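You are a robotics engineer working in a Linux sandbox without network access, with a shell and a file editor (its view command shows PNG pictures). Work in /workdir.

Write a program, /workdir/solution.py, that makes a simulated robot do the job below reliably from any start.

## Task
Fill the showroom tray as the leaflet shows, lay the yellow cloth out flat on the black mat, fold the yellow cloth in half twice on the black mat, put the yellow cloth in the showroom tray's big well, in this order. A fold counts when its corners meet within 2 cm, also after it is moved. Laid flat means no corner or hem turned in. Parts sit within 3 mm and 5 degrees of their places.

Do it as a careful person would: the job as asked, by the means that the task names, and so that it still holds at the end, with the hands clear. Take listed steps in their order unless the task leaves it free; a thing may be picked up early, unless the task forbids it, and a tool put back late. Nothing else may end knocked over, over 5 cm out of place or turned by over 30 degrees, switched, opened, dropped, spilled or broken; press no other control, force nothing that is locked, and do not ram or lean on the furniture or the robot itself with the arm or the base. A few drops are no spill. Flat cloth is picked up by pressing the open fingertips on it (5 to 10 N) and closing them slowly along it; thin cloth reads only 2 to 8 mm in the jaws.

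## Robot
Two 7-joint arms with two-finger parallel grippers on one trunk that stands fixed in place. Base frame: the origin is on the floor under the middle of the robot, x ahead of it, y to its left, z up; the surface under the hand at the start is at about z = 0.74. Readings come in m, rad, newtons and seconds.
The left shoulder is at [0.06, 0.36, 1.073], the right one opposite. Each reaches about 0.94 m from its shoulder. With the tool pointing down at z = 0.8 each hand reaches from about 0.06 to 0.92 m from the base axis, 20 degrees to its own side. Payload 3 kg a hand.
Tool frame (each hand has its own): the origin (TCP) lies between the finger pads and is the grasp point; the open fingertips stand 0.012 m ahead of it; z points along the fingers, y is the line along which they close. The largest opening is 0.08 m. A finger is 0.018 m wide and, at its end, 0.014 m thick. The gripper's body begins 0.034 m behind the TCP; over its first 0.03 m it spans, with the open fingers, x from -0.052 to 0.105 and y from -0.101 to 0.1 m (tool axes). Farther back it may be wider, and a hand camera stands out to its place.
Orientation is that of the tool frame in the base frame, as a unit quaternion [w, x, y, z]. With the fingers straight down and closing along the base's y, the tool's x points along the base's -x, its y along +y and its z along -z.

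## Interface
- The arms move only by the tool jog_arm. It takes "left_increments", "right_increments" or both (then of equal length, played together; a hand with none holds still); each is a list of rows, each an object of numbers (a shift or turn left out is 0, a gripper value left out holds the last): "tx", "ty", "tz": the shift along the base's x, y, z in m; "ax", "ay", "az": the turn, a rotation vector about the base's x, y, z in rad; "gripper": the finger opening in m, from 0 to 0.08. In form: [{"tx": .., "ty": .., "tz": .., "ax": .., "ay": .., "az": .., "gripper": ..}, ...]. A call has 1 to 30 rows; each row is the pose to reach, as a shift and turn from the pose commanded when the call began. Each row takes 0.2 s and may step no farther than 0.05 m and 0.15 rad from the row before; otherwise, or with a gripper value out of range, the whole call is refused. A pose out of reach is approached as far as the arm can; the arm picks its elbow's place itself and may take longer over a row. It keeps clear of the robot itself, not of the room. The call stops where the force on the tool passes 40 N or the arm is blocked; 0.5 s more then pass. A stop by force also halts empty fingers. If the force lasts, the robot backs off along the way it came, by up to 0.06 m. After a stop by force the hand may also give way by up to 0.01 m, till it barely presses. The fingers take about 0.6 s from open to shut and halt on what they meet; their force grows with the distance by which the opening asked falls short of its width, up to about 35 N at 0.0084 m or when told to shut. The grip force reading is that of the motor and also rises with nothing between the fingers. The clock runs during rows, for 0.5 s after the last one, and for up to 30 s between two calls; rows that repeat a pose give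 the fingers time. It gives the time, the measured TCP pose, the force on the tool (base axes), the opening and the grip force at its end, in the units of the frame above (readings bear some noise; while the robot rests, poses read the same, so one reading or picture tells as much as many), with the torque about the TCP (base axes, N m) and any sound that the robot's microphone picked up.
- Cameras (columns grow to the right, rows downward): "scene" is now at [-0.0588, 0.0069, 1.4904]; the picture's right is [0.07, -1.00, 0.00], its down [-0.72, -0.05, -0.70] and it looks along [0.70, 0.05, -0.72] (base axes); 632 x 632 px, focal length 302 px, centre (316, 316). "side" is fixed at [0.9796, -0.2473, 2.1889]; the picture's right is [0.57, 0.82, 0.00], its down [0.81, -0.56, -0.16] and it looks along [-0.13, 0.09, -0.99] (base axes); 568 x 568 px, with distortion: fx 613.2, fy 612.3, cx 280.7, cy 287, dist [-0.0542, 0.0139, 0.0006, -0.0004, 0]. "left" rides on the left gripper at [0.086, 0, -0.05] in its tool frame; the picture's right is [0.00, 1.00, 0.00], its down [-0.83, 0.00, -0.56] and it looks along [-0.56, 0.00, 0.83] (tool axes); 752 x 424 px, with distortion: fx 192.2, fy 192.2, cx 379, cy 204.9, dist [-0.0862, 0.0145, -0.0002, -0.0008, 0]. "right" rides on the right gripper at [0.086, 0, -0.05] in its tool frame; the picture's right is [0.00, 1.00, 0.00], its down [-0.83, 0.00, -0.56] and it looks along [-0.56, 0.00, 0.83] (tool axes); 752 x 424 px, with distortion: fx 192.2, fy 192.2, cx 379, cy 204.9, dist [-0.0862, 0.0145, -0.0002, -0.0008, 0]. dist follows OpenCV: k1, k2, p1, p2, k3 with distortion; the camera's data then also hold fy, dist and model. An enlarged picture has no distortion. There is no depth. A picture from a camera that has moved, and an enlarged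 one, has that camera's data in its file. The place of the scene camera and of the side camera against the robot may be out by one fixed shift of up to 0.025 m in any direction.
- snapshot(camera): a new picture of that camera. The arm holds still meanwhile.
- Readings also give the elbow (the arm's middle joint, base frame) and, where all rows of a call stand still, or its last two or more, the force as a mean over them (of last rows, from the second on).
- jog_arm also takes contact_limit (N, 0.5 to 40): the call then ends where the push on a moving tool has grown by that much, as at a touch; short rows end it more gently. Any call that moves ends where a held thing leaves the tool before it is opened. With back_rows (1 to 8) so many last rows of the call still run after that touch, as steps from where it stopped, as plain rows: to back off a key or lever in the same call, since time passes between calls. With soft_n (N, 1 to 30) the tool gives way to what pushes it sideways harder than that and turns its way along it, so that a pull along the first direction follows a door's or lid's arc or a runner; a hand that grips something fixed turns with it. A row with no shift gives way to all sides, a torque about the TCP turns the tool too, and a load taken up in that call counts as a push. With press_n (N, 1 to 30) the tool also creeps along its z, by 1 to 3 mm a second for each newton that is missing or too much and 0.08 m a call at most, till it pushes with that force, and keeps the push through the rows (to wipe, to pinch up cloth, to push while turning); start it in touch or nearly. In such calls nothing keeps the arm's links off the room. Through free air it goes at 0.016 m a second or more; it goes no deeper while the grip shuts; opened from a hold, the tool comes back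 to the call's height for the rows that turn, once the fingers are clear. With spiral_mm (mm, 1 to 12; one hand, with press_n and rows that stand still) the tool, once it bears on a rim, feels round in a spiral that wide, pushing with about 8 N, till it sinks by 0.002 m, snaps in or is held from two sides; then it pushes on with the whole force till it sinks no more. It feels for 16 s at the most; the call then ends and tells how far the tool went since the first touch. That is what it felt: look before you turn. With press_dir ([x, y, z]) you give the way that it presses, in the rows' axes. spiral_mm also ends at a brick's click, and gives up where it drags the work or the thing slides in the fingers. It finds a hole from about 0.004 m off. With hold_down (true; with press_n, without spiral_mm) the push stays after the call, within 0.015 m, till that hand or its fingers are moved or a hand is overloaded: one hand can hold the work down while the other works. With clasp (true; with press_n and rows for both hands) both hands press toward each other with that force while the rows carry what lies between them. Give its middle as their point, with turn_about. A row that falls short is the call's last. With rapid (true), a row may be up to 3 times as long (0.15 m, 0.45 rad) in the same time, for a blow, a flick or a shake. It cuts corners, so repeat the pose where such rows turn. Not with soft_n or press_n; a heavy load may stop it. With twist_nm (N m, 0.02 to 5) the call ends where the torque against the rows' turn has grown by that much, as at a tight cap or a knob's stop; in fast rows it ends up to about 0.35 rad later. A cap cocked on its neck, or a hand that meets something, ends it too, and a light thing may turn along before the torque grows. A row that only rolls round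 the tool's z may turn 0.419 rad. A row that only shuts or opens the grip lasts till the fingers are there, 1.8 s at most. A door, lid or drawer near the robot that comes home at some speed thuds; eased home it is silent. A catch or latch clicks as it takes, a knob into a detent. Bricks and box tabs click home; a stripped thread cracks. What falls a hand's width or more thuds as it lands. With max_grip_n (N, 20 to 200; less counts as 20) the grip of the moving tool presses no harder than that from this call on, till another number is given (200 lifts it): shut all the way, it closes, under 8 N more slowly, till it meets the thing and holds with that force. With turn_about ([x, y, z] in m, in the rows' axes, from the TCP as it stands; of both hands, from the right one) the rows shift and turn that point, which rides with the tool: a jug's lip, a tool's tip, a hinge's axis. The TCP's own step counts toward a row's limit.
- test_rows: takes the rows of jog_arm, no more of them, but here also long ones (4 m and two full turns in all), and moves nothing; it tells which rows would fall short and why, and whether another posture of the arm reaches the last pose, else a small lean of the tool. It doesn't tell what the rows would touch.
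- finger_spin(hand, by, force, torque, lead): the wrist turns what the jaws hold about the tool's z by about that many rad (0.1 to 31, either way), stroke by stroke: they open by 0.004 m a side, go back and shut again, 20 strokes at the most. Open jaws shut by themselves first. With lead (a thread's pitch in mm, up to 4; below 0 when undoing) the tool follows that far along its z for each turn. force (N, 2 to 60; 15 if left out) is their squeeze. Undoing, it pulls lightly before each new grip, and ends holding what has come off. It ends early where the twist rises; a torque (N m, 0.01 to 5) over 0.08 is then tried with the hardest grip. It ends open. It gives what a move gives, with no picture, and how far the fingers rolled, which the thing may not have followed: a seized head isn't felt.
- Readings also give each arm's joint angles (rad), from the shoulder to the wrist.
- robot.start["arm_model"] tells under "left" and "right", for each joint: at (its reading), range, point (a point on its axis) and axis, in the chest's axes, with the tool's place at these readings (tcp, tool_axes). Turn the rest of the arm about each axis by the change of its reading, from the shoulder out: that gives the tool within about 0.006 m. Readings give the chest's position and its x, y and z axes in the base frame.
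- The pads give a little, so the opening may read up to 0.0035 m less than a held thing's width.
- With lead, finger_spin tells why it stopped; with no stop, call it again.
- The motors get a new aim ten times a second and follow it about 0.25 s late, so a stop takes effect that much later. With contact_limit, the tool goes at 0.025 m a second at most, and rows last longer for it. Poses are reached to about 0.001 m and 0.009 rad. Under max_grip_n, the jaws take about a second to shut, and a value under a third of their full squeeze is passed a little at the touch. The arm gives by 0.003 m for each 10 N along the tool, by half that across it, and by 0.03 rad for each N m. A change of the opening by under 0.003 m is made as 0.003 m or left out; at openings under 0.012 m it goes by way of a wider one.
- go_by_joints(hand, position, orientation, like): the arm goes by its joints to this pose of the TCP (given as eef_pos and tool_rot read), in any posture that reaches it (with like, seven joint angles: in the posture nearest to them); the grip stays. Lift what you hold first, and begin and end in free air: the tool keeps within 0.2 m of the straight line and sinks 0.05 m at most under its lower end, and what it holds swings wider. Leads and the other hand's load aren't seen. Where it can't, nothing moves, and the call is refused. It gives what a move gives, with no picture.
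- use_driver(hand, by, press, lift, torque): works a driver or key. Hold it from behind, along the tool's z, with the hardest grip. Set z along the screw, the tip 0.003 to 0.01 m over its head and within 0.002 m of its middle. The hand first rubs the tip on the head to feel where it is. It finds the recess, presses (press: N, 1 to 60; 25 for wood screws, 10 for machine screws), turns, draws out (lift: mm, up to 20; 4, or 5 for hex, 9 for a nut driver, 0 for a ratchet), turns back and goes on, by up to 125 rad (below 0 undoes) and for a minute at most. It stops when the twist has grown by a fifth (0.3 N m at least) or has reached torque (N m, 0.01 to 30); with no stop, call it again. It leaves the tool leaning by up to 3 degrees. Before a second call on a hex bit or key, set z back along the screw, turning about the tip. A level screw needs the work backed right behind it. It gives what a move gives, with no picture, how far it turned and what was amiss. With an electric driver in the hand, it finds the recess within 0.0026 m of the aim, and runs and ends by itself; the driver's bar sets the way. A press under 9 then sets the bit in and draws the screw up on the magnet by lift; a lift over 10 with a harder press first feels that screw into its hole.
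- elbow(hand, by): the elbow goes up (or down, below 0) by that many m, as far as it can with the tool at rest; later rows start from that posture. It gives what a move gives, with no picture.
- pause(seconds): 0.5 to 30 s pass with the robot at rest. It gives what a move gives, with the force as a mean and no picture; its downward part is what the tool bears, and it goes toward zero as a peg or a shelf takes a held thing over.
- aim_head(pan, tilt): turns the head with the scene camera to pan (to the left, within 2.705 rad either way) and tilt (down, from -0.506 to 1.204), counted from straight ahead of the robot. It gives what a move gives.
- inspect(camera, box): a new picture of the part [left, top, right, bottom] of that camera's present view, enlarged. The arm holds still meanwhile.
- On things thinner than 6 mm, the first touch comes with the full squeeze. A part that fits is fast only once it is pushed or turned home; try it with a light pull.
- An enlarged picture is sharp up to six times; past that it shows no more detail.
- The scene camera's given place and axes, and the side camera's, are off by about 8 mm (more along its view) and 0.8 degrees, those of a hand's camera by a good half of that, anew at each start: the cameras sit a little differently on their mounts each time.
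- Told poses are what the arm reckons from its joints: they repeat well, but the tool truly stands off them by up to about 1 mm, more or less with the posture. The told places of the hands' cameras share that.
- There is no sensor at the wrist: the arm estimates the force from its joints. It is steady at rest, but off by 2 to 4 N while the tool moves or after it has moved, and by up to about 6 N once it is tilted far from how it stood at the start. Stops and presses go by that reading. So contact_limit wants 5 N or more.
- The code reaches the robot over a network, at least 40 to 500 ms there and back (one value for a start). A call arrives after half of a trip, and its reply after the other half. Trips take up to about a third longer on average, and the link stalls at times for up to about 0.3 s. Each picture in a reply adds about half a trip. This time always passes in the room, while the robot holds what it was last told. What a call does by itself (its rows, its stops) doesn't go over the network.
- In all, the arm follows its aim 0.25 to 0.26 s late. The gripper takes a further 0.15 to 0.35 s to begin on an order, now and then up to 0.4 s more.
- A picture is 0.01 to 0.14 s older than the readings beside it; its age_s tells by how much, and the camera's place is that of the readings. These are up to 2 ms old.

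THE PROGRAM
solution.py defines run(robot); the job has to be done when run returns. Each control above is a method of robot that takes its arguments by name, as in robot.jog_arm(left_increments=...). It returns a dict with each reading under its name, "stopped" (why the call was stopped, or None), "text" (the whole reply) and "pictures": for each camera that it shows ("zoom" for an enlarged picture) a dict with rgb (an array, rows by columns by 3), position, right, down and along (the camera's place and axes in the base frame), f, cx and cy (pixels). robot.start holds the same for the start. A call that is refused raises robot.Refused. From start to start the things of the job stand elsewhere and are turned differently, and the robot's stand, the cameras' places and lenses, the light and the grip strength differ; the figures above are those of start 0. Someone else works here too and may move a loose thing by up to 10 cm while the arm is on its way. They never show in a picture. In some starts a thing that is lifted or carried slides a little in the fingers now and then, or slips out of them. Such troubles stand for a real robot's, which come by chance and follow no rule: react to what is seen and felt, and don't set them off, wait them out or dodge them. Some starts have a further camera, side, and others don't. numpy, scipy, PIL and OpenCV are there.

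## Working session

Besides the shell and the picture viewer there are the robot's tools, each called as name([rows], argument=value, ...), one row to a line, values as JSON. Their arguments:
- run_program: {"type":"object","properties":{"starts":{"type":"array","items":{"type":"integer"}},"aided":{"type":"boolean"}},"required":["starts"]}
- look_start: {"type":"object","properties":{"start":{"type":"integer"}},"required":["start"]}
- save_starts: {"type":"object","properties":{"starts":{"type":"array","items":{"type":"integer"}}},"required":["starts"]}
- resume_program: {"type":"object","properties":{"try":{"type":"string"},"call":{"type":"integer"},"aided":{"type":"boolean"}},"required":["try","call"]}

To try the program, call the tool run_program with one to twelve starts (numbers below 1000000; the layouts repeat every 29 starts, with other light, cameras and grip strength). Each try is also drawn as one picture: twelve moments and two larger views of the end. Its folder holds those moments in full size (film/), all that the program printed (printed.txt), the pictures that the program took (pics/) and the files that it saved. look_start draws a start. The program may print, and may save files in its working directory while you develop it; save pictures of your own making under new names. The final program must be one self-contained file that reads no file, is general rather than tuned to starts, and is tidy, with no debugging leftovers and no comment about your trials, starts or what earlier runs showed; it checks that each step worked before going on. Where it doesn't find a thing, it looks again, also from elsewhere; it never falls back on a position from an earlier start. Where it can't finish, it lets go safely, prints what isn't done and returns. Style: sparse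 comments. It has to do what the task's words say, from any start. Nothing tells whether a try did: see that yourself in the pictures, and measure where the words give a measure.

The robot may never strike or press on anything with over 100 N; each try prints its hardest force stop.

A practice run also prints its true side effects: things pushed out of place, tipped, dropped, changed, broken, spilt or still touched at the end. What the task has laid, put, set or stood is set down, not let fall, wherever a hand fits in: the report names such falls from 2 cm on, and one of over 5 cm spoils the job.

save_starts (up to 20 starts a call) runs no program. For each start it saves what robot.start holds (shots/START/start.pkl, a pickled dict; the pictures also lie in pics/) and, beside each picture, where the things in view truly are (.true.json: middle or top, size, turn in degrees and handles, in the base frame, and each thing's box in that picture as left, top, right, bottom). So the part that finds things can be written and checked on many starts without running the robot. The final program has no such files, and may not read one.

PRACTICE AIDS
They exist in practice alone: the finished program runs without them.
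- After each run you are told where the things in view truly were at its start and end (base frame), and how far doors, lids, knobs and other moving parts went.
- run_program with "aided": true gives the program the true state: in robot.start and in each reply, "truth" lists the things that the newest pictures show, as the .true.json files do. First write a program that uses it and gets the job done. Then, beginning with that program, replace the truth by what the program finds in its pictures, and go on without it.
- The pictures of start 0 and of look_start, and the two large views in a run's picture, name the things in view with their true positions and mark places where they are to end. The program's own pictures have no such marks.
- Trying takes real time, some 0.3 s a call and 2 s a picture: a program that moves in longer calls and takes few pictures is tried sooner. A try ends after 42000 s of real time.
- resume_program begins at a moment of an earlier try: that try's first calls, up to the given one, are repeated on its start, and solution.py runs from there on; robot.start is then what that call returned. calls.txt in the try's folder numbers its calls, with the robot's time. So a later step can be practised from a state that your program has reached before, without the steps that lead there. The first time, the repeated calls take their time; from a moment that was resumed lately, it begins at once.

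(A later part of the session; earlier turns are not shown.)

run_program(starts=[244,245,246,247,248,249,250,251,235,237,238,239], aided=true)

```text
start 244: the program ran to its end; ended at 3000 s after 1251 calls; force stops 0; side effects: none; picture: runs/125_start244/film.png
truly, at the start (base frame, m): small cleaner bottle middle [0.675, -0.047, 0.78], turned -23.0 degrees; round watch charger middle [0.564, -0.108, 0.746], turned 147.0 degrees; green watch head middle [0.689, -0.187, 0.745], turned -74.0 degrees; green strap pack middle [0.779, 0.038, 0.772], turned 165.0 degrees; round watch charger middle [0.561, -0.201, 0.746], turned -45.0 degrees; purple watch head middle [0.692, -0.124, 0.745], turned -135.0 degrees; purple strap pack middle [0.887, -0.051, 0.772], turned 115.0 degrees; round watch charger middle [0.859, -0.161, 0.746], turned -10.0 degrees; orange watch head middle [0.598, -0.045, 0.745], turned -88.0 degrees; orange strap pack middle [0.768, -0.112, 0.772], turned -32.0 degrees; round watch charger middle [0.786, -0.031, 0.746], turned 142.0 degrees; red watch head middle [0.617, -0.193, 0.745], turned -6.0 degrees; red strap pack middle [0.694, 0.007, 0.772], turned 11.0 degrees; yellow cloth middle [0.765, 0.223, 0.76], its own corners [[0.764, 0.312, 0.743], [0.74, 0.228, 0.745], [0.705, 0.127, 0.743], [0.696, 0.256, 0.745]], 27% lying open; black mat top [0.73, 0.24, 0.742], turned -90.0 degrees; showroom tray's big well top [0.638, -0.335, 0.748], turned -90.0 degrees
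truly, at the end (base frame, m): small cleaner bottle middle [0.848, -0.476, 0.788], turned -23.0 degrees; round watch charger middle [0.847, -0.275, 0.754], turned 148.0 degrees; green watch head middle [0.77, -0.282, 0.753], turned -90.0 degrees; green strap pack middle [0.574, -0.47, 0.78], turned 90.0 degrees; round watch charger middle [0.847, -0.325, 0.754], turned -45.0 degrees; purple watch head middle [0.77, -0.344, 0.753], turned -90.0 degrees; purple strap pack middle [0.619, -0.47, 0.78], turned -90.0 degrees; round watch charger middle [0.848, -0.375, 0.754], turned -70.0 degrees; orange watch head middle [0.77, -0.406, 0.753], turned -90.0 degrees; orange strap pack middle [0.662, -0.471, 0.78], turned -90.0 degrees; round watch charger middle [0.848, -0.425, 0.754], turned 112.0 degrees; red watch head middle [0.77, -0.467, 0.753], turned -90.0 degrees; red strap pack middle [0.705, -0.47, 0.78], turned 90.0 degrees; yellow cloth middle [0.791, 0.073, 0.748], its own corners [[0.844, -0.099, 0.744], [0.697, 0.086, 0.753], [0.807, 0.263, 0.75], [0.728, 0.05, 0.755]], 37% lying open; black mat top [0.73, 0.24, 0.742], turned -90.0 degrees; showroom tray's big well top [0.638, -0.335, 0.748], turned -90.0 degrees
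Trouble('limit')

start 245: the program ran to its end; ended at 1015 s after 462 calls; force stops 0; side effects: none; picture: runs/125_start245/film.png
truly, at the start (base frame, m): small cleaner bottle middle [0.728, -0.032, 0.78], turned 70.0 degrees; round watch charger middle [0.652, 0.029, 0.746], turned 143.0 degrees; green watch head middle [0.772, -0.157, 0.745], turned -107.0 degrees; green strap pack middle [0.622, -0.032, 0.772], turned -97.0 degrees; round watch charger middle [0.702, -0.098, 0.746], turned -140.0 degrees; purple watch head middle [0.859, -0.155, 0.745], turned -162.0 degrees; purple strap pack middle [0.55, -0.029, 0.772], turned -80.0 degrees; round watch charger middle [0.6, -0.19, 0.746], turned 139.0 degrees; orange watch head middle [0.83, -0.012, 0.745], turned 32.0 degrees; orange strap pack middle [0.844, -0.074, 0.772], turned -45.0 degrees; round watch charger middle [0.622, -0.125, 0.746], turned 53.0 degrees; red watch head middle [0.695, -0.198, 0.745], turned -59.0 degrees; red strap pack middle [0.557, -0.1, 0.772], turned 92.0 degrees; yellow cloth middle [0.744, 0.268, 0.759], its own corners [[0.758, 0.366, 0.743], [0.746, 0.276, 0.742], [0.699, 0.153, 0.743], [0.683, 0.314, 0.746]], 27% lying open; black mat top [0.73, 0.24, 0.742], turned -90.0 degrees; showroom tray's big well top [0.638, -0.335, 0.748], turned -90.0 degrees
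truly, at the end (base frame, m): small cleaner bottle middle [0.847, -0.476, 0.788], turned 70.0 degrees; round watch charger middle [0.848, -0.374, 0.754], turned -173.0 degrees; green watch head middle [0.77, -0.281, 0.753], turned -91.0 degrees; green strap pack middle [0.574, -0.471, 0.78], turned -90.0 degrees; round watch charger middle [0.848, -0.325, 0.754], turned 55.0 degrees; purple watch head middle [0.77, -0.344, 0.753], turned -90.0 degrees; purple strap pack middle [0.618, -0.469, 0.78], turned -90.0 degrees; round watch charger middle [0.848, -0.275, 0.754], turned 153.0 degrees; orange watch head middle [0.771, -0.406, 0.753], turned -89.0 degrees; orange strap pack middle [0.662, -0.47, 0.78], turned -90.0 degrees; round watch charger middle [0.848, -0.426, 0.754], turned -112.0 degrees; red watch head middle [0.77, -0.468, 0.753], turned -90.0 degrees; red strap pack middle [0.706, -0.47, 0.78], turned 90.0 degrees; yellow cloth middle [0.64, -0.337, 0.754], its own corners [[0.705, -0.268, 0.749], [0.708, -0.277, 0.749], [0.699, -0.273, 0.752], [0.697, -0.276, 0.751]], 26% lying open; black mat top [0.73, 0.24, 0.742], turned -90.0 degrees; showroom tray's big well top [0.638, -0.335, 0.748], turned -90.0 degrees
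[11]

start 246: the program ran to its end; ended at 868 s after 466 calls; force stops 0; side effects: none; picture: runs/125_start246/film.png
truly, at the start (base frame, m): small cleaner bottle middle [0.621, -0.054, 0.78], turned 127.0 degrees; round watch charger middle [0.776, -0.05, 0.746], turned -115.0 degrees; green watch head middle [0.676, -0.255, 0.745], turned -96.0 degrees; green strap pack middle [0.536, -0.237, 0.772], turned -166.0 degrees; round watch charger middle [0.689, -0.026, 0.746], turned -85.0 degrees; purple watch head middle [0.82, -0.216, 0.745], turned 52.0 degrees; purple strap pack middle [0.69, -0.082, 0.772], turned 6.0 degrees; round watch charger middle [0.747, -0.227, 0.746], turned 96.0 degrees; orange watch head middle [0.67, -0.164, 0.745], turned -96.0 degrees; orange strap pack middle [0.849, -0.054, 0.772], turned 22.0 degrees; round watch charger middle [0.856, -0.138, 0.746], turned -130.0 degrees; red watch head middle [0.564, -0.166, 0.745], turned -177.0 degrees; red strap pack middle [0.582, -0.116, 0.772], turned -7.0 degrees; yellow cloth middle [0.736, 0.245, 0.759], its own corners [[0.75, 0.33, 0.743], [0.72, 0.248, 0.743], [0.691, 0.119, 0.743], [0.673, 0.286, 0.75]], 27% lying open; black mat top [0.73, 0.19, 0.742], turned -90.0 degrees; showroom tray's big well top [0.638, -0.385, 0.748], turned -90.0 degrees
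truly, at the end (base frame, m): small cleaner bottle middle [0.848, -0.525, 0.788], turned 127.0 degrees; round watch charger middle [0.848, -0.475, 0.754], turned -145.0 degrees; green watch head middle [0.77, -0.332, 0.753], turned -90.0 degrees; green strap pack middle [0.575, -0.52, 0.78], turned -90.0 degrees; round watch charger middle [0.848, -0.375, 0.754], turned -25.0 degrees; purple watch head middle [0.77, -0.394, 0.753], turned -90.0 degrees; purple strap pack middle [0.618, -0.52, 0.78], turned -90.0 degrees; round watch charger middle [0.848, -0.325, 0.754], turned 96.0 degrees; orange watch head middle [0.77, -0.456, 0.753], turned -90.0 degrees; orange strap pack middle [0.662, -0.521, 0.78], turned -90.0 degrees; round watch charger middle [0.849, -0.424, 0.754], turned 155.0 degrees; red watch head middle [0.77, -0.518, 0.753], turned -90.0 degrees; red strap pack middle [0.706, -0.52, 0.78], turned -90.0 degrees; yellow cloth middle [0.633, -0.396, 0.755], its own corners [[0.698, -0.334, 0.75], [0.699, -0.342, 0.752], [0.705, -0.339, 0.757], [0.7, -0.348, 0.749]], 25% lying open; black mat top [0.73, 0.19, 0.742], turned -90.0 degrees; showroom tray's big well top [0.638, -0.385, 0.748], turned -90.0 degrees
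[14]

start 247: the program ran to its end; ended at 1865 s after 772 calls; force stops 0; side effects: none; picture: runs/125_start247/film.png
truly, at the start (base frame, m): small cleaner bottle middle [0.631, 0.114, 0.78], turned -155.0 degrees; round watch charger middle [0.526, -0.002, 0.746], turned 114.0 degrees; green watch head middle [0.729, -0.092, 0.745], turned -85.0 degrees; green strap pack middle [0.642, -0.013, 0.772], turned 122.0 degrees; round watch charger middle [0.72, 0.128, 0.746], turned 61.0 degrees; purple watch head middle [0.832, 0.003, 0.745], turned -72.0 degrees; purple strap pack middle [0.771, 0.07, 0.772], turned 1.0 degrees; round watch charger middle [0.609, 0.054, 0.746], turned -53.0 degrees; orange watch head middle [0.648, -0.088, 0.745], turned 81.0 degrees; orange strap pack middle [0.858, 0.112, 0.772], turned 80.0 degrees; round watch charger middle [0.729, -0.012, 0.746], turned 17.0 degrees; red watch head middle [0.683, 0.05, 0.745], turned 167.0 degrees; red strap pack middle [0.788, -0.076, 0.772], turned 166.0 degrees; yellow cloth middle [0.728, 0.35, 0.76], its own corners [[0.74, 0.44, 0.743], [0.725, 0.348, 0.742], [0.663, 0.23, 0.743], [0.685, 0.408, 0.747]], 27% lying open; black mat top [0.73, 0.34, 0.742], turned -90.0 degrees; showroom tray's big well top [0.638, -0.235, 0.748], turned -90.0 degrees
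truly, at the end (base frame, m): small cleaner bottle middle [0.847, -0.375, 0.788], turned -155.0 degrees; round watch charger middle [0.848, -0.175, 0.754], turned 114.0 degrees; green watch head middle [0.77, -0.183, 0.753], turned -91.0 degrees; green strap pack middle [0.573, -0.369, 0.78], turned 90.0 degrees; round watch charger middle [0.848, -0.226, 0.754], turned 16.0 degrees; purple watch head middle [0.77, -0.243, 0.753], turned -90.0 degrees; purple strap pack middle [0.617, -0.37, 0.78], turned -90.0 degrees; round watch charger middle [0.848, -0.275, 0.754], turned -39.0 degrees; orange watch head middle [0.769, -0.306, 0.753], turned -90.0 degrees; orange strap pack middle [0.662, -0.371, 0.78], turned 90.0 degrees; round watch charger middle [0.848, -0.325, 0.754], turned 17.0 degrees; red watch head middle [0.77, -0.368, 0.753], turned -90.0 degrees; red strap pack middle [0.706, -0.371, 0.78], turned -90.0 degrees; yellow cloth middle [0.643, -0.237, 0.753], its own corners [[0.702, -0.171, 0.751], [0.698, -0.169, 0.751], [0.705, -0.164, 0.749], [0.704, -0.169, 0.749]], 26% lying open; black mat top [0.73, 0.34, 0.742], turned -90.0 degrees; showroom tray's big well top [0.638, -0.235, 0.748], turned -90.0 degrees
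[9]

start 248: the program ran to its end; ended at 1048 s after 523 calls; force stops 0; side effects: none; picture: runs/125_start248/film.png
truly, at the start (base frame, m): small cleaner bottle middle [0.596, -0.121, 0.78], turned 139.0 degrees; round watch charger middle [0.568, -0.215, 0.746], turned -52.0 degrees; green watch head middle [0.72, -0.276, 0.745], turned -95.0 degrees; green strap pack middle [0.66, -0.167, 0.772], turned -8.0 degrees; round watch charger middle [0.783, -0.161, 0.746], turned 133.0 degrees; purple watch head middle [0.654, -0.084, 0.745], turned 106.0 degrees; purple strap pack middle [0.716, -0.129, 0.772], turned -176.0 degrees; round watch charger middle [0.868, -0.238, 0.746], turned -79.0 degrees; orange watch head middle [0.863, -0.123, 0.745], turned -88.0 degrees; orange strap pack middle [0.772, -0.086, 0.772], turned 12.0 degrees; round watch charger middle [0.573, -0.302, 0.746], turned -62.0 degrees; red watch head middle [0.646, -0.271, 0.745], turned 135.0 degrees; red strap pack middle [0.71, -0.19, 0.772], turned 80.0 degrees; yellow cloth middle [0.782, 0.144, 0.76], its own corners [[0.809, 0.24, 0.743], [0.756, 0.169, 0.743], [0.695, 0.069, 0.743], [0.708, 0.1, 0.743]], 22% lying open; black mat top [0.73, 0.14, 0.742], turned -90.0 degrees; showroom tray's big well top [0.638, -0.435, 0.748], turned -90.0 degrees
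truly, at the end (base frame, m): small cleaner bottle middle [0.847, -0.575, 0.788], turned 139.0 degrees; round watch charger middle [0.848, -0.475, 0.754], turned -127.0 degrees; green watch head middle [0.77, -0.382, 0.753], turned -90.0 degrees; green strap pack middle [0.574, -0.57, 0.78], turned -90.0 degrees; round watch charger middle [0.848, -0.525, 0.754], turned -31.0 degrees; purple watch head middle [0.77, -0.444, 0.753], turned -90.0 degrees; purple strap pack middle [0.618, -0.569, 0.78], turned -90.0 degrees; round watch charger middle [0.848, -0.425, 0.754], turned -109.0 degrees; orange watch head middle [0.77, -0.506, 0.753], turned -90.0 degrees; orange strap pack middle [0.662, -0.57, 0.78], turned 89.0 degrees; round watch charger middle [0.849, -0.375, 0.754], turned -47.0 degrees; red watch head middle [0.771, -0.568, 0.753], turned -90.0 degrees; red strap pack middle [0.706, -0.57, 0.78], turned 90.0 degrees; yellow cloth middle [0.645, -0.44, 0.755], its own corners [[0.702, -0.373, 0.749], [0.7, -0.372, 0.749], [0.702, -0.37, 0.75], [0.699, -0.372, 0.751]], 25% lying open; black mat top [0.73, 0.14, 0.742], turned -90.0 degrees; showroom tray's big well top [0.638, -0.435, 0.748], turned -90.0 degrees
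[4]

start 249: the program ran to its end; ended at 1248 s after 551 calls; force stops 0; side effects: none; picture: runs/125_start249/film.png
truly, at the start (base frame, m): small cleaner bottle middle [0.906, -0.16, 0.78], turned 15.0 degrees; round watch charger middle [0.638, -0.015, 0.746], turned 114.0 degrees; green watch head middle [0.669, -0.243, 0.745], turned -82.0 degrees; green strap pack middle [0.615, -0.084, 0.772], turned -110.0 degrees; round watch charger middle [0.79, -0.057, 0.746], turned -72.0 degrees; purple watch head middle [0.83, -0.139, 0.745], turned -172.0 degrees; purple strap pack middle [0.732, -0.094, 0.772], turned -59.0 degrees; round watch charger middle [0.678, -0.112, 0.746], turned 176.0 degrees; orange watch head middle [0.752, -0.18, 0.745], turned 63.0 degrees; orange strap pack middle [0.901, -0.097, 0.772], turned 146.0 degrees; round watch charger middle [0.559, -0.076, 0.746], turned 95.0 degrees; red watch head middle [0.679, -0.18, 0.745], turned -171.0 degrees; red strap pack middle [0.826, -0.207, 0.772], turned -38.0 degrees; yellow cloth middle [0.728, 0.203, 0.759], its own corners [[0.746, 0.3, 0.743], [0.713, 0.228, 0.743], [0.667, 0.086, 0.743], [0.656, 0.227, 0.747]], 27% lying open; black mat top [0.73, 0.19, 0.742], turned -90.0 degrees; showroom tray's big well top [0.638, -0.385, 0.748], turned -90.0 degrees
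truly, at the end (base frame, m): small cleaner bottle middle [0.848, -0.526, 0.788], turned 0.0 degrees; round watch charger middle [0.848, -0.325, 0.754], turned 158.0 degrees; green watch head middle [0.771, -0.332, 0.753], turned -90.0 degrees; green strap pack middle [0.574, -0.521, 0.78], turned -90.0 degrees; round watch charger middle [0.848, -0.425, 0.754], turned -129.0 degrees; purple watch head middle [0.77, -0.394, 0.753], turned -90.0 degrees; purple strap pack middle [0.618, -0.521, 0.78], turned -90.0 degrees; round watch charger middle [0.848, -0.474, 0.754], turned -49.0 degrees; orange watch head middle [0.77, -0.456, 0.753], turned -90.0 degrees; orange strap pack middle [0.662, -0.521, 0.78], turned 90.0 degrees; round watch charger middle [0.849, -0.374, 0.754], turned 95.0 degrees; red watch head middle [0.77, -0.518, 0.753], turned -90.0 degrees; red strap pack middle [0.706, -0.521, 0.78], turned -89.0 degrees; yellow cloth middle [0.65, -0.383, 0.755], its own corners [[0.702, -0.316, 0.75], [0.706, -0.305, 0.749], [0.7, -0.313, 0.75], [0.692, -0.322, 0.751]], 25% lying open; black mat top [0.73, 0.19, 0.742], turned -90.0 degrees; showroom tray's big well top [0.638, -0.385, 0.748], turned -90.0 degrees
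[22]

start 250: the program ran to its end; ended at 2713 s after 1289 calls; force stops 0; side effects: none; picture: runs/125_start250/film.png
truly, at the start (base frame, m): small cleaner bottle middle [0.543, -0.011, 0.78], turned -9.0 degrees; round watch charger middle [0.583, -0.109, 0.746], turned -171.0 degrees; green watch head middle [0.754, -0.189, 0.745], turned -84.0 degrees; green strap pack middle [0.752, -0.136, 0.772], turned -10.0 degrees; round watch charger middle [0.671, -0.198, 0.746], turned 59.0 degrees; purple watch head middle [0.899, -0.163, 0.745], turned -111.0 degrees; purple strap pack middle [0.733, -0.005, 0.772], turned 12.0 degrees; round watch charger middle [0.635, 0.034, 0.746], turned -9.0 degrees; orange watch head middle [0.658, -0.131, 0.745], turned 97.0 degrees; orange strap pack middle [0.802, -0.084, 0.772], turned -3.0 degrees; round watch charger middle [0.873, -0.051, 0.746], turned 94.0 degrees; red watch head middle [0.624, -0.03, 0.745], turned 129.0 degrees; red strap pack middle [0.55, 0.047, 0.773], turned -23.0 degrees; yellow cloth middle [0.774, 0.256, 0.762], its own corners [[0.805, 0.35, 0.743], [0.804, 0.256, 0.743], [0.715, 0.13, 0.743], [0.704, 0.281, 0.761]], 24% lying open; black mat top [0.73, 0.24, 0.742], turned -90.0 degrees; showroom tray's big well top [0.638, -0.335, 0.748], turned -90.0 degrees
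truly, at the end (base frame, m): small cleaner bottle middle [0.848, -0.475, 0.788], turned -9.0 degrees; round watch charger middle [0.848, -0.275, 0.754], turned -169.0 degrees; green watch head middle [0.77, -0.282, 0.753], turned -90.0 degrees; green strap pack middle [0.573, -0.47, 0.78], turned -90.0 degrees; round watch charger middle [0.848, -0.325, 0.754], turned 134.0 degrees; purple watch head middle [0.77, -0.345, 0.753], turned -90.0 degrees; purple strap pack middle [0.618, -0.471, 0.78], turned 90.0 degrees; round watch charger middle [0.848, -0.376, 0.754], turned 141.0 degrees; orange watch head middle [0.77, -0.406, 0.753], turned -90.0 degrees; orange strap pack middle [0.662, -0.47, 0.78], turned 90.0 degrees; round watch charger middle [0.848, -0.425, 0.754], turned 4.0 degrees; red watch head middle [0.77, -0.468, 0.753], turned -89.0 degrees; red strap pack middle [0.707, -0.471, 0.78], turned -90.0 degrees; yellow cloth middle [0.754, 0.064, 0.745], its own corners [[0.731, 0.236, 0.754], [0.74, 0.1, 0.751], [0.814, -0.125, 0.749], [0.599, 0.016, 0.75]], 67% lying open; black mat top [0.73, 0.24, 0.742], turned -90.0 degrees; showroom tray's big well top [0.638, -0.335, 0.748], turned -90.0 degrees
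Trouble('limit')

start 251: the program ran to its end; ended at 2005 s after 872 calls; force stops 0; side effects: none; picture: runs/125_start251/film.png
truly, at the start (base frame, m): small cleaner bottle middle [0.609, -0.029, 0.78], turned 157.0 degrees; round watch charger middle [0.826, -0.169, 0.746], turned 31.0 degrees; green watch head middle [0.708, -0.24, 0.745], turned -86.0 degrees; green strap pack middle [0.754, -0.155, 0.772], turned -38.0 degrees; round watch charger middle [0.689, -0.085, 0.746], turned -61.0 degrees; purple watch head middle [0.626, -0.103, 0.745], turned -92.0 degrees; purple strap pack middle [0.689, -0.153, 0.772], turned 107.0 degrees; round watch charger middle [0.552, -0.104, 0.746], turned 155.0 degrees; orange watch head middle [0.571, -0.171, 0.745], turned -92.0 degrees; orange strap pack middle [0.873, -0.111, 0.772], turned -171.0 degrees; round watch charger middle [0.816, -0.237, 0.746], turned 160.0 degrees; red watch head middle [0.648, -0.214, 0.745], turned 173.0 degrees; red strap pack middle [0.802, -0.061, 0.772], turned -152.0 degrees; yellow cloth middle [0.71, 0.222, 0.761], its own corners [[0.738, 0.298, 0.743], [0.691, 0.224, 0.743], [0.661, 0.117, 0.743], [0.657, 0.27, 0.743]], 27% lying open; black mat top [0.73, 0.19, 0.742], turned -90.0 degrees; showroom tray's big well top [0.638, -0.385, 0.748], turned -90.0 degrees
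truly, at the end (base frame, m): small cleaner bottle middle [0.848, -0.524, 0.788], turned 157.0 degrees; round watch charger middle [0.848, -0.475, 0.754], turned 8.0 degrees; green watch head middle [0.77, -0.332, 0.753], turned -90.0 degrees; green strap pack middle [0.573, -0.52, 0.78], turned -90.0 degrees; round watch charger middle [0.848, -0.425, 0.754], turned -61.0 degrees; purple watch head middle [0.77, -0.394, 0.753], turned -90.0 degrees; purple strap pack middle [0.618, -0.521, 0.78], turned 90.0 degrees; round watch charger middle [0.848, -0.324, 0.754], turned 154.0 degrees; orange watch head middle [0.77, -0.455, 0.753], turned -91.0 degrees; orange strap pack middle [0.662, -0.519, 0.78], turned 90.0 degrees; round watch charger middle [0.848, -0.374, 0.754], turned -170.0 degrees; red watch head middle [0.769, -0.518, 0.753], turned -90.0 degrees; red strap pack middle [0.706, -0.52, 0.78], turned 90.0 degrees; yellow cloth middle [0.644, -0.388, 0.753], its own corners [[0.706, -0.317, 0.749], [0.708, -0.326, 0.749], [0.704, -0.32, 0.757], [0.701, -0.323, 0.752]], 26% lying open; black mat top [0.73, 0.19, 0.742], turned -90.0 degrees; showroom tray's big well top [0.638, -0.385, 0.748], turned -90.0 degrees
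[11]

start 235: the program ran to its end; ended at 1904 s after 794 calls; force stops 0; side effects: none; picture: runs/125_start235/film.png
truly, at the start (base frame, m): small cleaner bottle middle [0.714, -0.177, 0.78], turned 123.0 degrees; round watch charger middle [0.664, -0.283, 0.746], turned 71.0 degrees; green watch head middle [0.769, -0.3, 0.745], turned -76.0 degrees; green strap pack middle [0.76, -0.129, 0.772], turned 174.0 degrees; round watch charger middle [0.833, -0.244, 0.746], turned -59.0 degrees; purple watch head middle [0.878, -0.3, 0.745], turned -2.0 degrees; purple strap pack middle [0.65, -0.225, 0.772], turned -36.0 degrees; round watch charger middle [0.699, -0.114, 0.746], turned 104.0 degrees; orange watch head middle [0.812, -0.18, 0.745], turned 79.0 degrees; orange strap pack middle [0.924, -0.305, 0.772], turned 92.0 degrees; round watch charger middle [0.91, -0.195, 0.746], turned 9.0 degrees; red watch head middle [0.598, -0.158, 0.745], turned -95.0 degrees; red strap pack middle [0.826, -0.116, 0.772], turned -77.0 degrees; yellow cloth middle [0.739, 0.133, 0.761], its own corners [[0.773, 0.215, 0.743], [0.738, 0.133, 0.743], [0.673, 0.02, 0.743], [0.699, 0.187, 0.745]], 25% lying open; black mat top [0.78, 0.14, 0.742], turned -90.0 degrees; showroom tray's big well top [0.688, -0.435, 0.748], turned -90.0 degrees
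truly, at the end (base frame, m): small cleaner bottle middle [0.897, -0.575, 0.788], turned 122.0 degrees; round watch charger middle [0.898, -0.524, 0.754], turned -50.0 degrees; green watch head middle [0.82, -0.382, 0.753], turned -90.0 degrees; green strap pack middle [0.624, -0.57, 0.78], turned 90.0 degrees; round watch charger middle [0.898, -0.425, 0.754], turned -44.0 degrees; purple watch head middle [0.82, -0.444, 0.753], turned -90.0 degrees; purple strap pack middle [0.668, -0.57, 0.78], turned -91.0 degrees; round watch charger middle [0.898, -0.375, 0.754], turned 164.0 degrees; orange watch head middle [0.82, -0.506, 0.753], turned -90.0 degrees; orange strap pack middle [0.712, -0.571, 0.78], turned 90.0 degrees; round watch charger middle [0.898, -0.475, 0.754], turned -51.0 degrees; red watch head middle [0.82, -0.568, 0.753], turned -90.0 degrees; red strap pack middle [0.756, -0.569, 0.78], turned -90.0 degrees; yellow cloth middle [0.692, -0.437, 0.754], its own corners [[0.753, -0.375, 0.758], [0.748, -0.377, 0.75], [0.756, -0.373, 0.749], [0.757, -0.378, 0.749]], 25% lying open; black mat top [0.78, 0.14, 0.742], turned -90.0 degrees; showroom tray's big well top [0.688, -0.435, 0.748], turned -90.0 degrees
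[10]

start 237: the program ran to its end; ended at 982 s after 492 calls; force stops 0; side effects: none; picture: runs/125_start237/film.png
truly, at the start (base frame, m): small cleaner bottle middle [0.69, 0.039, 0.78], turned -2.0 degrees; round watch charger middle [0.572, -0.066, 0.746], turned 121.0 degrees; green watch head middle [0.74, -0.127, 0.745], turned -86.0 degrees; green strap pack middle [0.686, -0.083, 0.772], turned 87.0 degrees; round watch charger middle [0.682, -0.016, 0.746], turned 125.0 degrees; purple watch head middle [0.629, -0.125, 0.745], turned 177.0 degrees; purple strap pack middle [0.841, 0.002, 0.772], turned -88.0 degrees; round watch charger middle [0.62, 0.021, 0.746], turned -17.0 degrees; orange watch head middle [0.558, -0.137, 0.745], turned -86.0 degrees; orange strap pack middle [0.775, -0.001, 0.772], turned 31.0 degrees; round watch charger middle [0.559, 0.064, 0.746], turned -28.0 degrees; red watch head middle [0.876, -0.127, 0.745], turned 87.0 degrees; red strap pack middle [0.812, -0.113, 0.772], turned 106.0 degrees; yellow cloth middle [0.713, 0.288, 0.758], its own corners [[0.732, 0.367, 0.743], [0.719, 0.275, 0.743], [0.65, 0.158, 0.743], [0.661, 0.35, 0.755]], 30% lying open; black mat top [0.73, 0.29, 0.742], turned -90.0 degrees; showroom tray's big well top [0.638, -0.285, 0.748], turned -90.0 degrees
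truly, at the end (base frame, m): small cleaner bottle middle [0.847, -0.425, 0.788], turned -1.0 degrees; round watch charger middle [0.848, -0.275, 0.754], turned 122.0 degrees; green watch head middle [0.77, -0.232, 0.753], turned -90.0 degrees; green strap pack middle [0.574, -0.42, 0.78], turned 90.0 degrees; round watch charger middle [0.848, -0.375, 0.754], turned 125.0 degrees; purple watch head middle [0.77, -0.293, 0.753], turned -90.0 degrees; purple strap pack middle [0.618, -0.419, 0.78], turned -90.0 degrees; round watch charger middle [0.848, -0.325, 0.754], turned -32.0 degrees; orange watch head middle [0.771, -0.356, 0.753], turned -90.0 degrees; orange strap pack middle [0.662, -0.42, 0.78], turned 90.0 degrees; round watch charger middle [0.848, -0.225, 0.754], turned -28.0 degrees; red watch head middle [0.769, -0.417, 0.753], turned -91.0 degrees; red strap pack middle [0.706, -0.42, 0.78], turned 89.0 degrees; yellow cloth middle [0.644, -0.292, 0.753], its own corners [[0.7, -0.225, 0.749], [0.707, -0.226, 0.758], [0.707, -0.222, 0.753], [0.7, -0.226, 0.751]], 25% lying open; black mat top [0.73, 0.29, 0.742], turned -90.0 degrees; showroom tray's big well top [0.638, -0.285, 0.748], turned -90.0 degrees
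[11]

start 238: the program ran to its end; ended at 399 s after 222 calls; force stops 0; side effects: none; picture: runs/125_start238/film.png
truly, at the start (base frame, m): small cleaner bottle middle [0.754, -0.111, 0.78], turned 4.0 degrees; round watch charger middle [0.56, -0.032, 0.746], turned 36.0 degrees; green watch head middle [0.697, -0.251, 0.745], turned -60.0 degrees; green strap pack middle [0.619, -0.041, 0.772], turned 58.0 degrees; round watch charger middle [0.71, -0.178, 0.746], turned 35.0 degrees; purple watch head middle [0.758, -0.251, 0.745], turned -84.0 degrees; purple strap pack middle [0.592, -0.173, 0.772], turned -26.0 degrees; round watch charger middle [0.846, -0.129, 0.746], turned -1.0 degrees; orange watch head middle [0.561, -0.233, 0.745], turned -67.0 degrees; orange strap pack middle [0.592, -0.116, 0.772], turned -109.0 degrees; round watch charger middle [0.74, -0.037, 0.746], turned 90.0 degrees; red watch head middle [0.902, -0.203, 0.745], turned -11.0 degrees; red strap pack middle [0.855, -0.043, 0.772], turned 50.0 degrees; yellow cloth middle [0.659, 0.204, 0.757], its own corners [[0.702, 0.307, 0.743], [0.677, 0.217, 0.742], [0.602, 0.062, 0.743], [0.58, 0.235, 0.747]], 28% lying open; black mat top [0.73, 0.19, 0.742], turned -90.0 degrees; showroom tray's big well top [0.638, -0.385, 0.748], turned -90.0 degrees
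truly, at the end (base frame, m): small cleaner bottle middle [0.637, -0.384, 0.788], turned 4.0 degrees; round watch charger middle [0.849, -0.375, 0.754], turned 35.0 degrees; green watch head middle [0.771, -0.332, 0.753], turned -90.0 degrees; green strap pack middle [0.619, -0.041, 0.772], turned 58.0 degrees; round watch charger middle [0.848, -0.424, 0.754], turned 174.0 degrees; purple watch head middle [0.771, -0.394, 0.753], turned -90.0 degrees; purple strap pack middle [0.622, -0.254, 0.759], turned 70.0 degrees; round watch charger middle [0.848, -0.474, 0.754], turned -76.0 degrees; orange watch head middle [0.561, -0.233, 0.745], turned -67.0 degrees; orange strap pack middle [0.592, -0.116, 0.772], turned -109.0 degrees; round watch charger middle [0.848, -0.324, 0.754], turned 75.0 degrees; red watch head middle [0.77, -0.518, 0.753], turned -90.0 degrees; red strap pack middle [0.855, -0.043, 0.772], turned 50.0 degrees; yellow cloth middle [0.659, 0.204, 0.757], its own corners [[0.702, 0.307, 0.743], [0.677, 0.217, 0.742], [0.602, 0.062, 0.743], [0.58, 0.235, 0.747]], 28% lying open; black mat top [0.73, 0.19, 0.742], turned -90.0 degrees; showroom tray's big well top [0.638, -0.385, 0.748], turned -90.0 degrees
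Trouble('not found: purple strap pack')

start 239: the program ran to its end; ended at 1206 s after 570 calls; force stops 0; side effects: none; picture: runs/125_start239/film.png
truly, at the start (base frame, m): small cleaner bottle middle [0.604, -0.153, 0.78], turned 39.0 degrees; round watch charger middle [0.762, -0.116, 0.746], turned -78.0 degrees; green watch head middle [0.767, -0.26, 0.745], turned -89.0 degrees; green strap pack middle [0.923, -0.236, 0.772], turned -151.0 degrees; round watch charger middle [0.612, -0.092, 0.746], turned -167.0 degrees; purple watch head middle [0.706, -0.119, 0.745], turned 89.0 degrees; purple strap pack middle [0.673, -0.178, 0.772], turned -157.0 degrees; round watch charger middle [0.819, -0.017, 0.746], turned -28.0 degrees; orange watch head middle [0.836, -0.225, 0.745], turned -8.0 degrees; orange strap pack middle [0.741, -0.035, 0.772], turned -70.0 degrees; round watch charger middle [0.829, -0.147, 0.746], turned -154.0 degrees; red watch head middle [0.621, -0.254, 0.745], turned -96.0 degrees; red strap pack middle [0.741, -0.182, 0.772], turned -101.0 degrees; yellow cloth middle [0.75, 0.19, 0.763], its own corners [[0.782, 0.283, 0.743], [0.75, 0.196, 0.744], [0.662, 0.105, 0.743], [0.665, 0.169, 0.755]], 23% lying open; black mat top [0.78, 0.19, 0.742], turned -90.0 degrees; showroom tray's big well top [0.688, -0.385, 0.748], turned -90.0 degrees
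truly, at the end (base frame, m): small cleaner bottle middle [0.898, -0.525, 0.788], turned 54.0 degrees; round watch charger middle [0.899, -0.425, 0.754], turned 87.0 degrees; green watch head middle [0.82, -0.332, 0.753], turned -90.0 degrees; green strap pack middle [0.624, -0.52, 0.78], turned -90.0 degrees; round watch charger middle [0.898, -0.325, 0.754], turned -92.0 degrees; purple watch head middle [0.82, -0.394, 0.753], turned -91.0 degrees; purple strap pack middle [0.668, -0.52, 0.78], turned -91.0 degrees; round watch charger middle [0.899, -0.475, 0.754], turned -73.0 degrees; orange watch head middle [0.82, -0.456, 0.753], turned -90.0 degrees; orange strap pack middle [0.712, -0.52, 0.78], turned -90.0 degrees; round watch charger middle [0.898, -0.375, 0.754], turned -169.0 degrees; red watch head middle [0.821, -0.518, 0.753], turned -90.0 degrees; red strap pack middle [0.756, -0.521, 0.78], turned -90.0 degrees; yellow cloth middle [0.689, -0.389, 0.755], its own corners [[0.755, -0.322, 0.749], [0.753, -0.321, 0.749], [0.75, -0.325, 0.755], [0.75, -0.328, 0.751]], 25% lying open; black mat top [0.78, 0.19, 0.742], turned -90.0 degrees; showroom tray's big well top [0.688, -0.385, 0.748], turned -90.0 degrees
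[8]
```

```bash
cd /workdir; tail -25 runs/125_start238/log.txt | cut -c1-240; tail -32 runs/125_start238/calls.txt | cut -c1-160
```

```text
303 MOVE right red watch head [ 0.9037 -0.201 ] yaw -0.2 pitch 0.5 0.5 -> [ 0.7702 -0.5131  0.7685 -1.5712]
320   hand: shift [ 0.8 -0.1 -0.5] err [0.6 1.4 1. ] yaw 0 tilt 0/0 s0.62 w 0.038 TRUE slide [-0. -2. -0.]
324   lowered red watch head [-0.0006 -0.0002 -0.0001] [0. 0.]
327   down: [0.5 0. ] err [-0.   1.3  1. ] yaw -0 tilt 0/0 s0.75 true-goal [-0.2 -1.8 -1. ] -90.0
327 MOVE right purple strap pack [ 0.591  -0.1709] yaw -2.0 pitch 0.0 0.0 -> [ 0.5832 -0.4381  0.8005 -2.0944]
   [340.1] stopped in row 9 (right hand): the held thing left the tool; the commanded pose is now the measured one
340   carry failed purple strap pack 0.0 stopped in row 9 (right hand): the held thing left the tool; the commanded pose is now the measured one
Traceback (most recent call last):
  File "solution.py", line 2516, in guarded
    end = job(robot)
  File "solution.py", line 2609, in job
    rig = Rig(robot); room = Room(rig); fill_tray(room); LIMIT[0] = 50
                                        ~~~~~~~~~^^^^^^
  File "solution.py", line 2412, in fill_tray
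    Filler(room).fill()
    ~~~~~~~~~~~~~~~~~^^
  File "solution.py", line 1650, in fill
    self.make(move)
    ~~~~~~~~~^^^^^^
  File "solution.py", line 1582, in make
    self.refind([part])
    ~~~~~~~~~~~^^^^^^^^
  File "solution.py", line 1439, in refind
    raise Trouble('not found: ' + ', '.join(str(Thing(kind, colour, UP)) for kind, colour in missing))
<run_path>.Trouble: not found: purple strap pack
191 347.0 s jog_arm
192 347.3 s inspect
193 350.1 s jog_arm
194 350.4 s inspect
195 353.7 s jog_arm
196 354.0 s inspect
197 357.6 s jog_arm
198 357.9 s inspect
199 363.3 s jog_arm
200 363.6 s inspect
201 365.5 s jog_arm
202 365.8 s inspect
203 368.1 s jog_arm
204 368.4 s inspect
205 370.1 s jog_arm
206 370.4 s inspect
207 372.2 s jog_arm
208 372.5 s inspect
209 382.8 s jog_arm
210 383.1 s inspect
211 385.0 s jog_arm
212 385.3 s inspect
213 387.2 s jog_arm
214 387.5 s inspect
215 389.3 s jog_arm
216 389.6 s inspect
217 394.1 s jog_arm
218 394.3 s inspect
219 396.5 s jog_arm
220 396.8 s inspect
221 398.9 s jog_arm
222 399.2 s inspect
```

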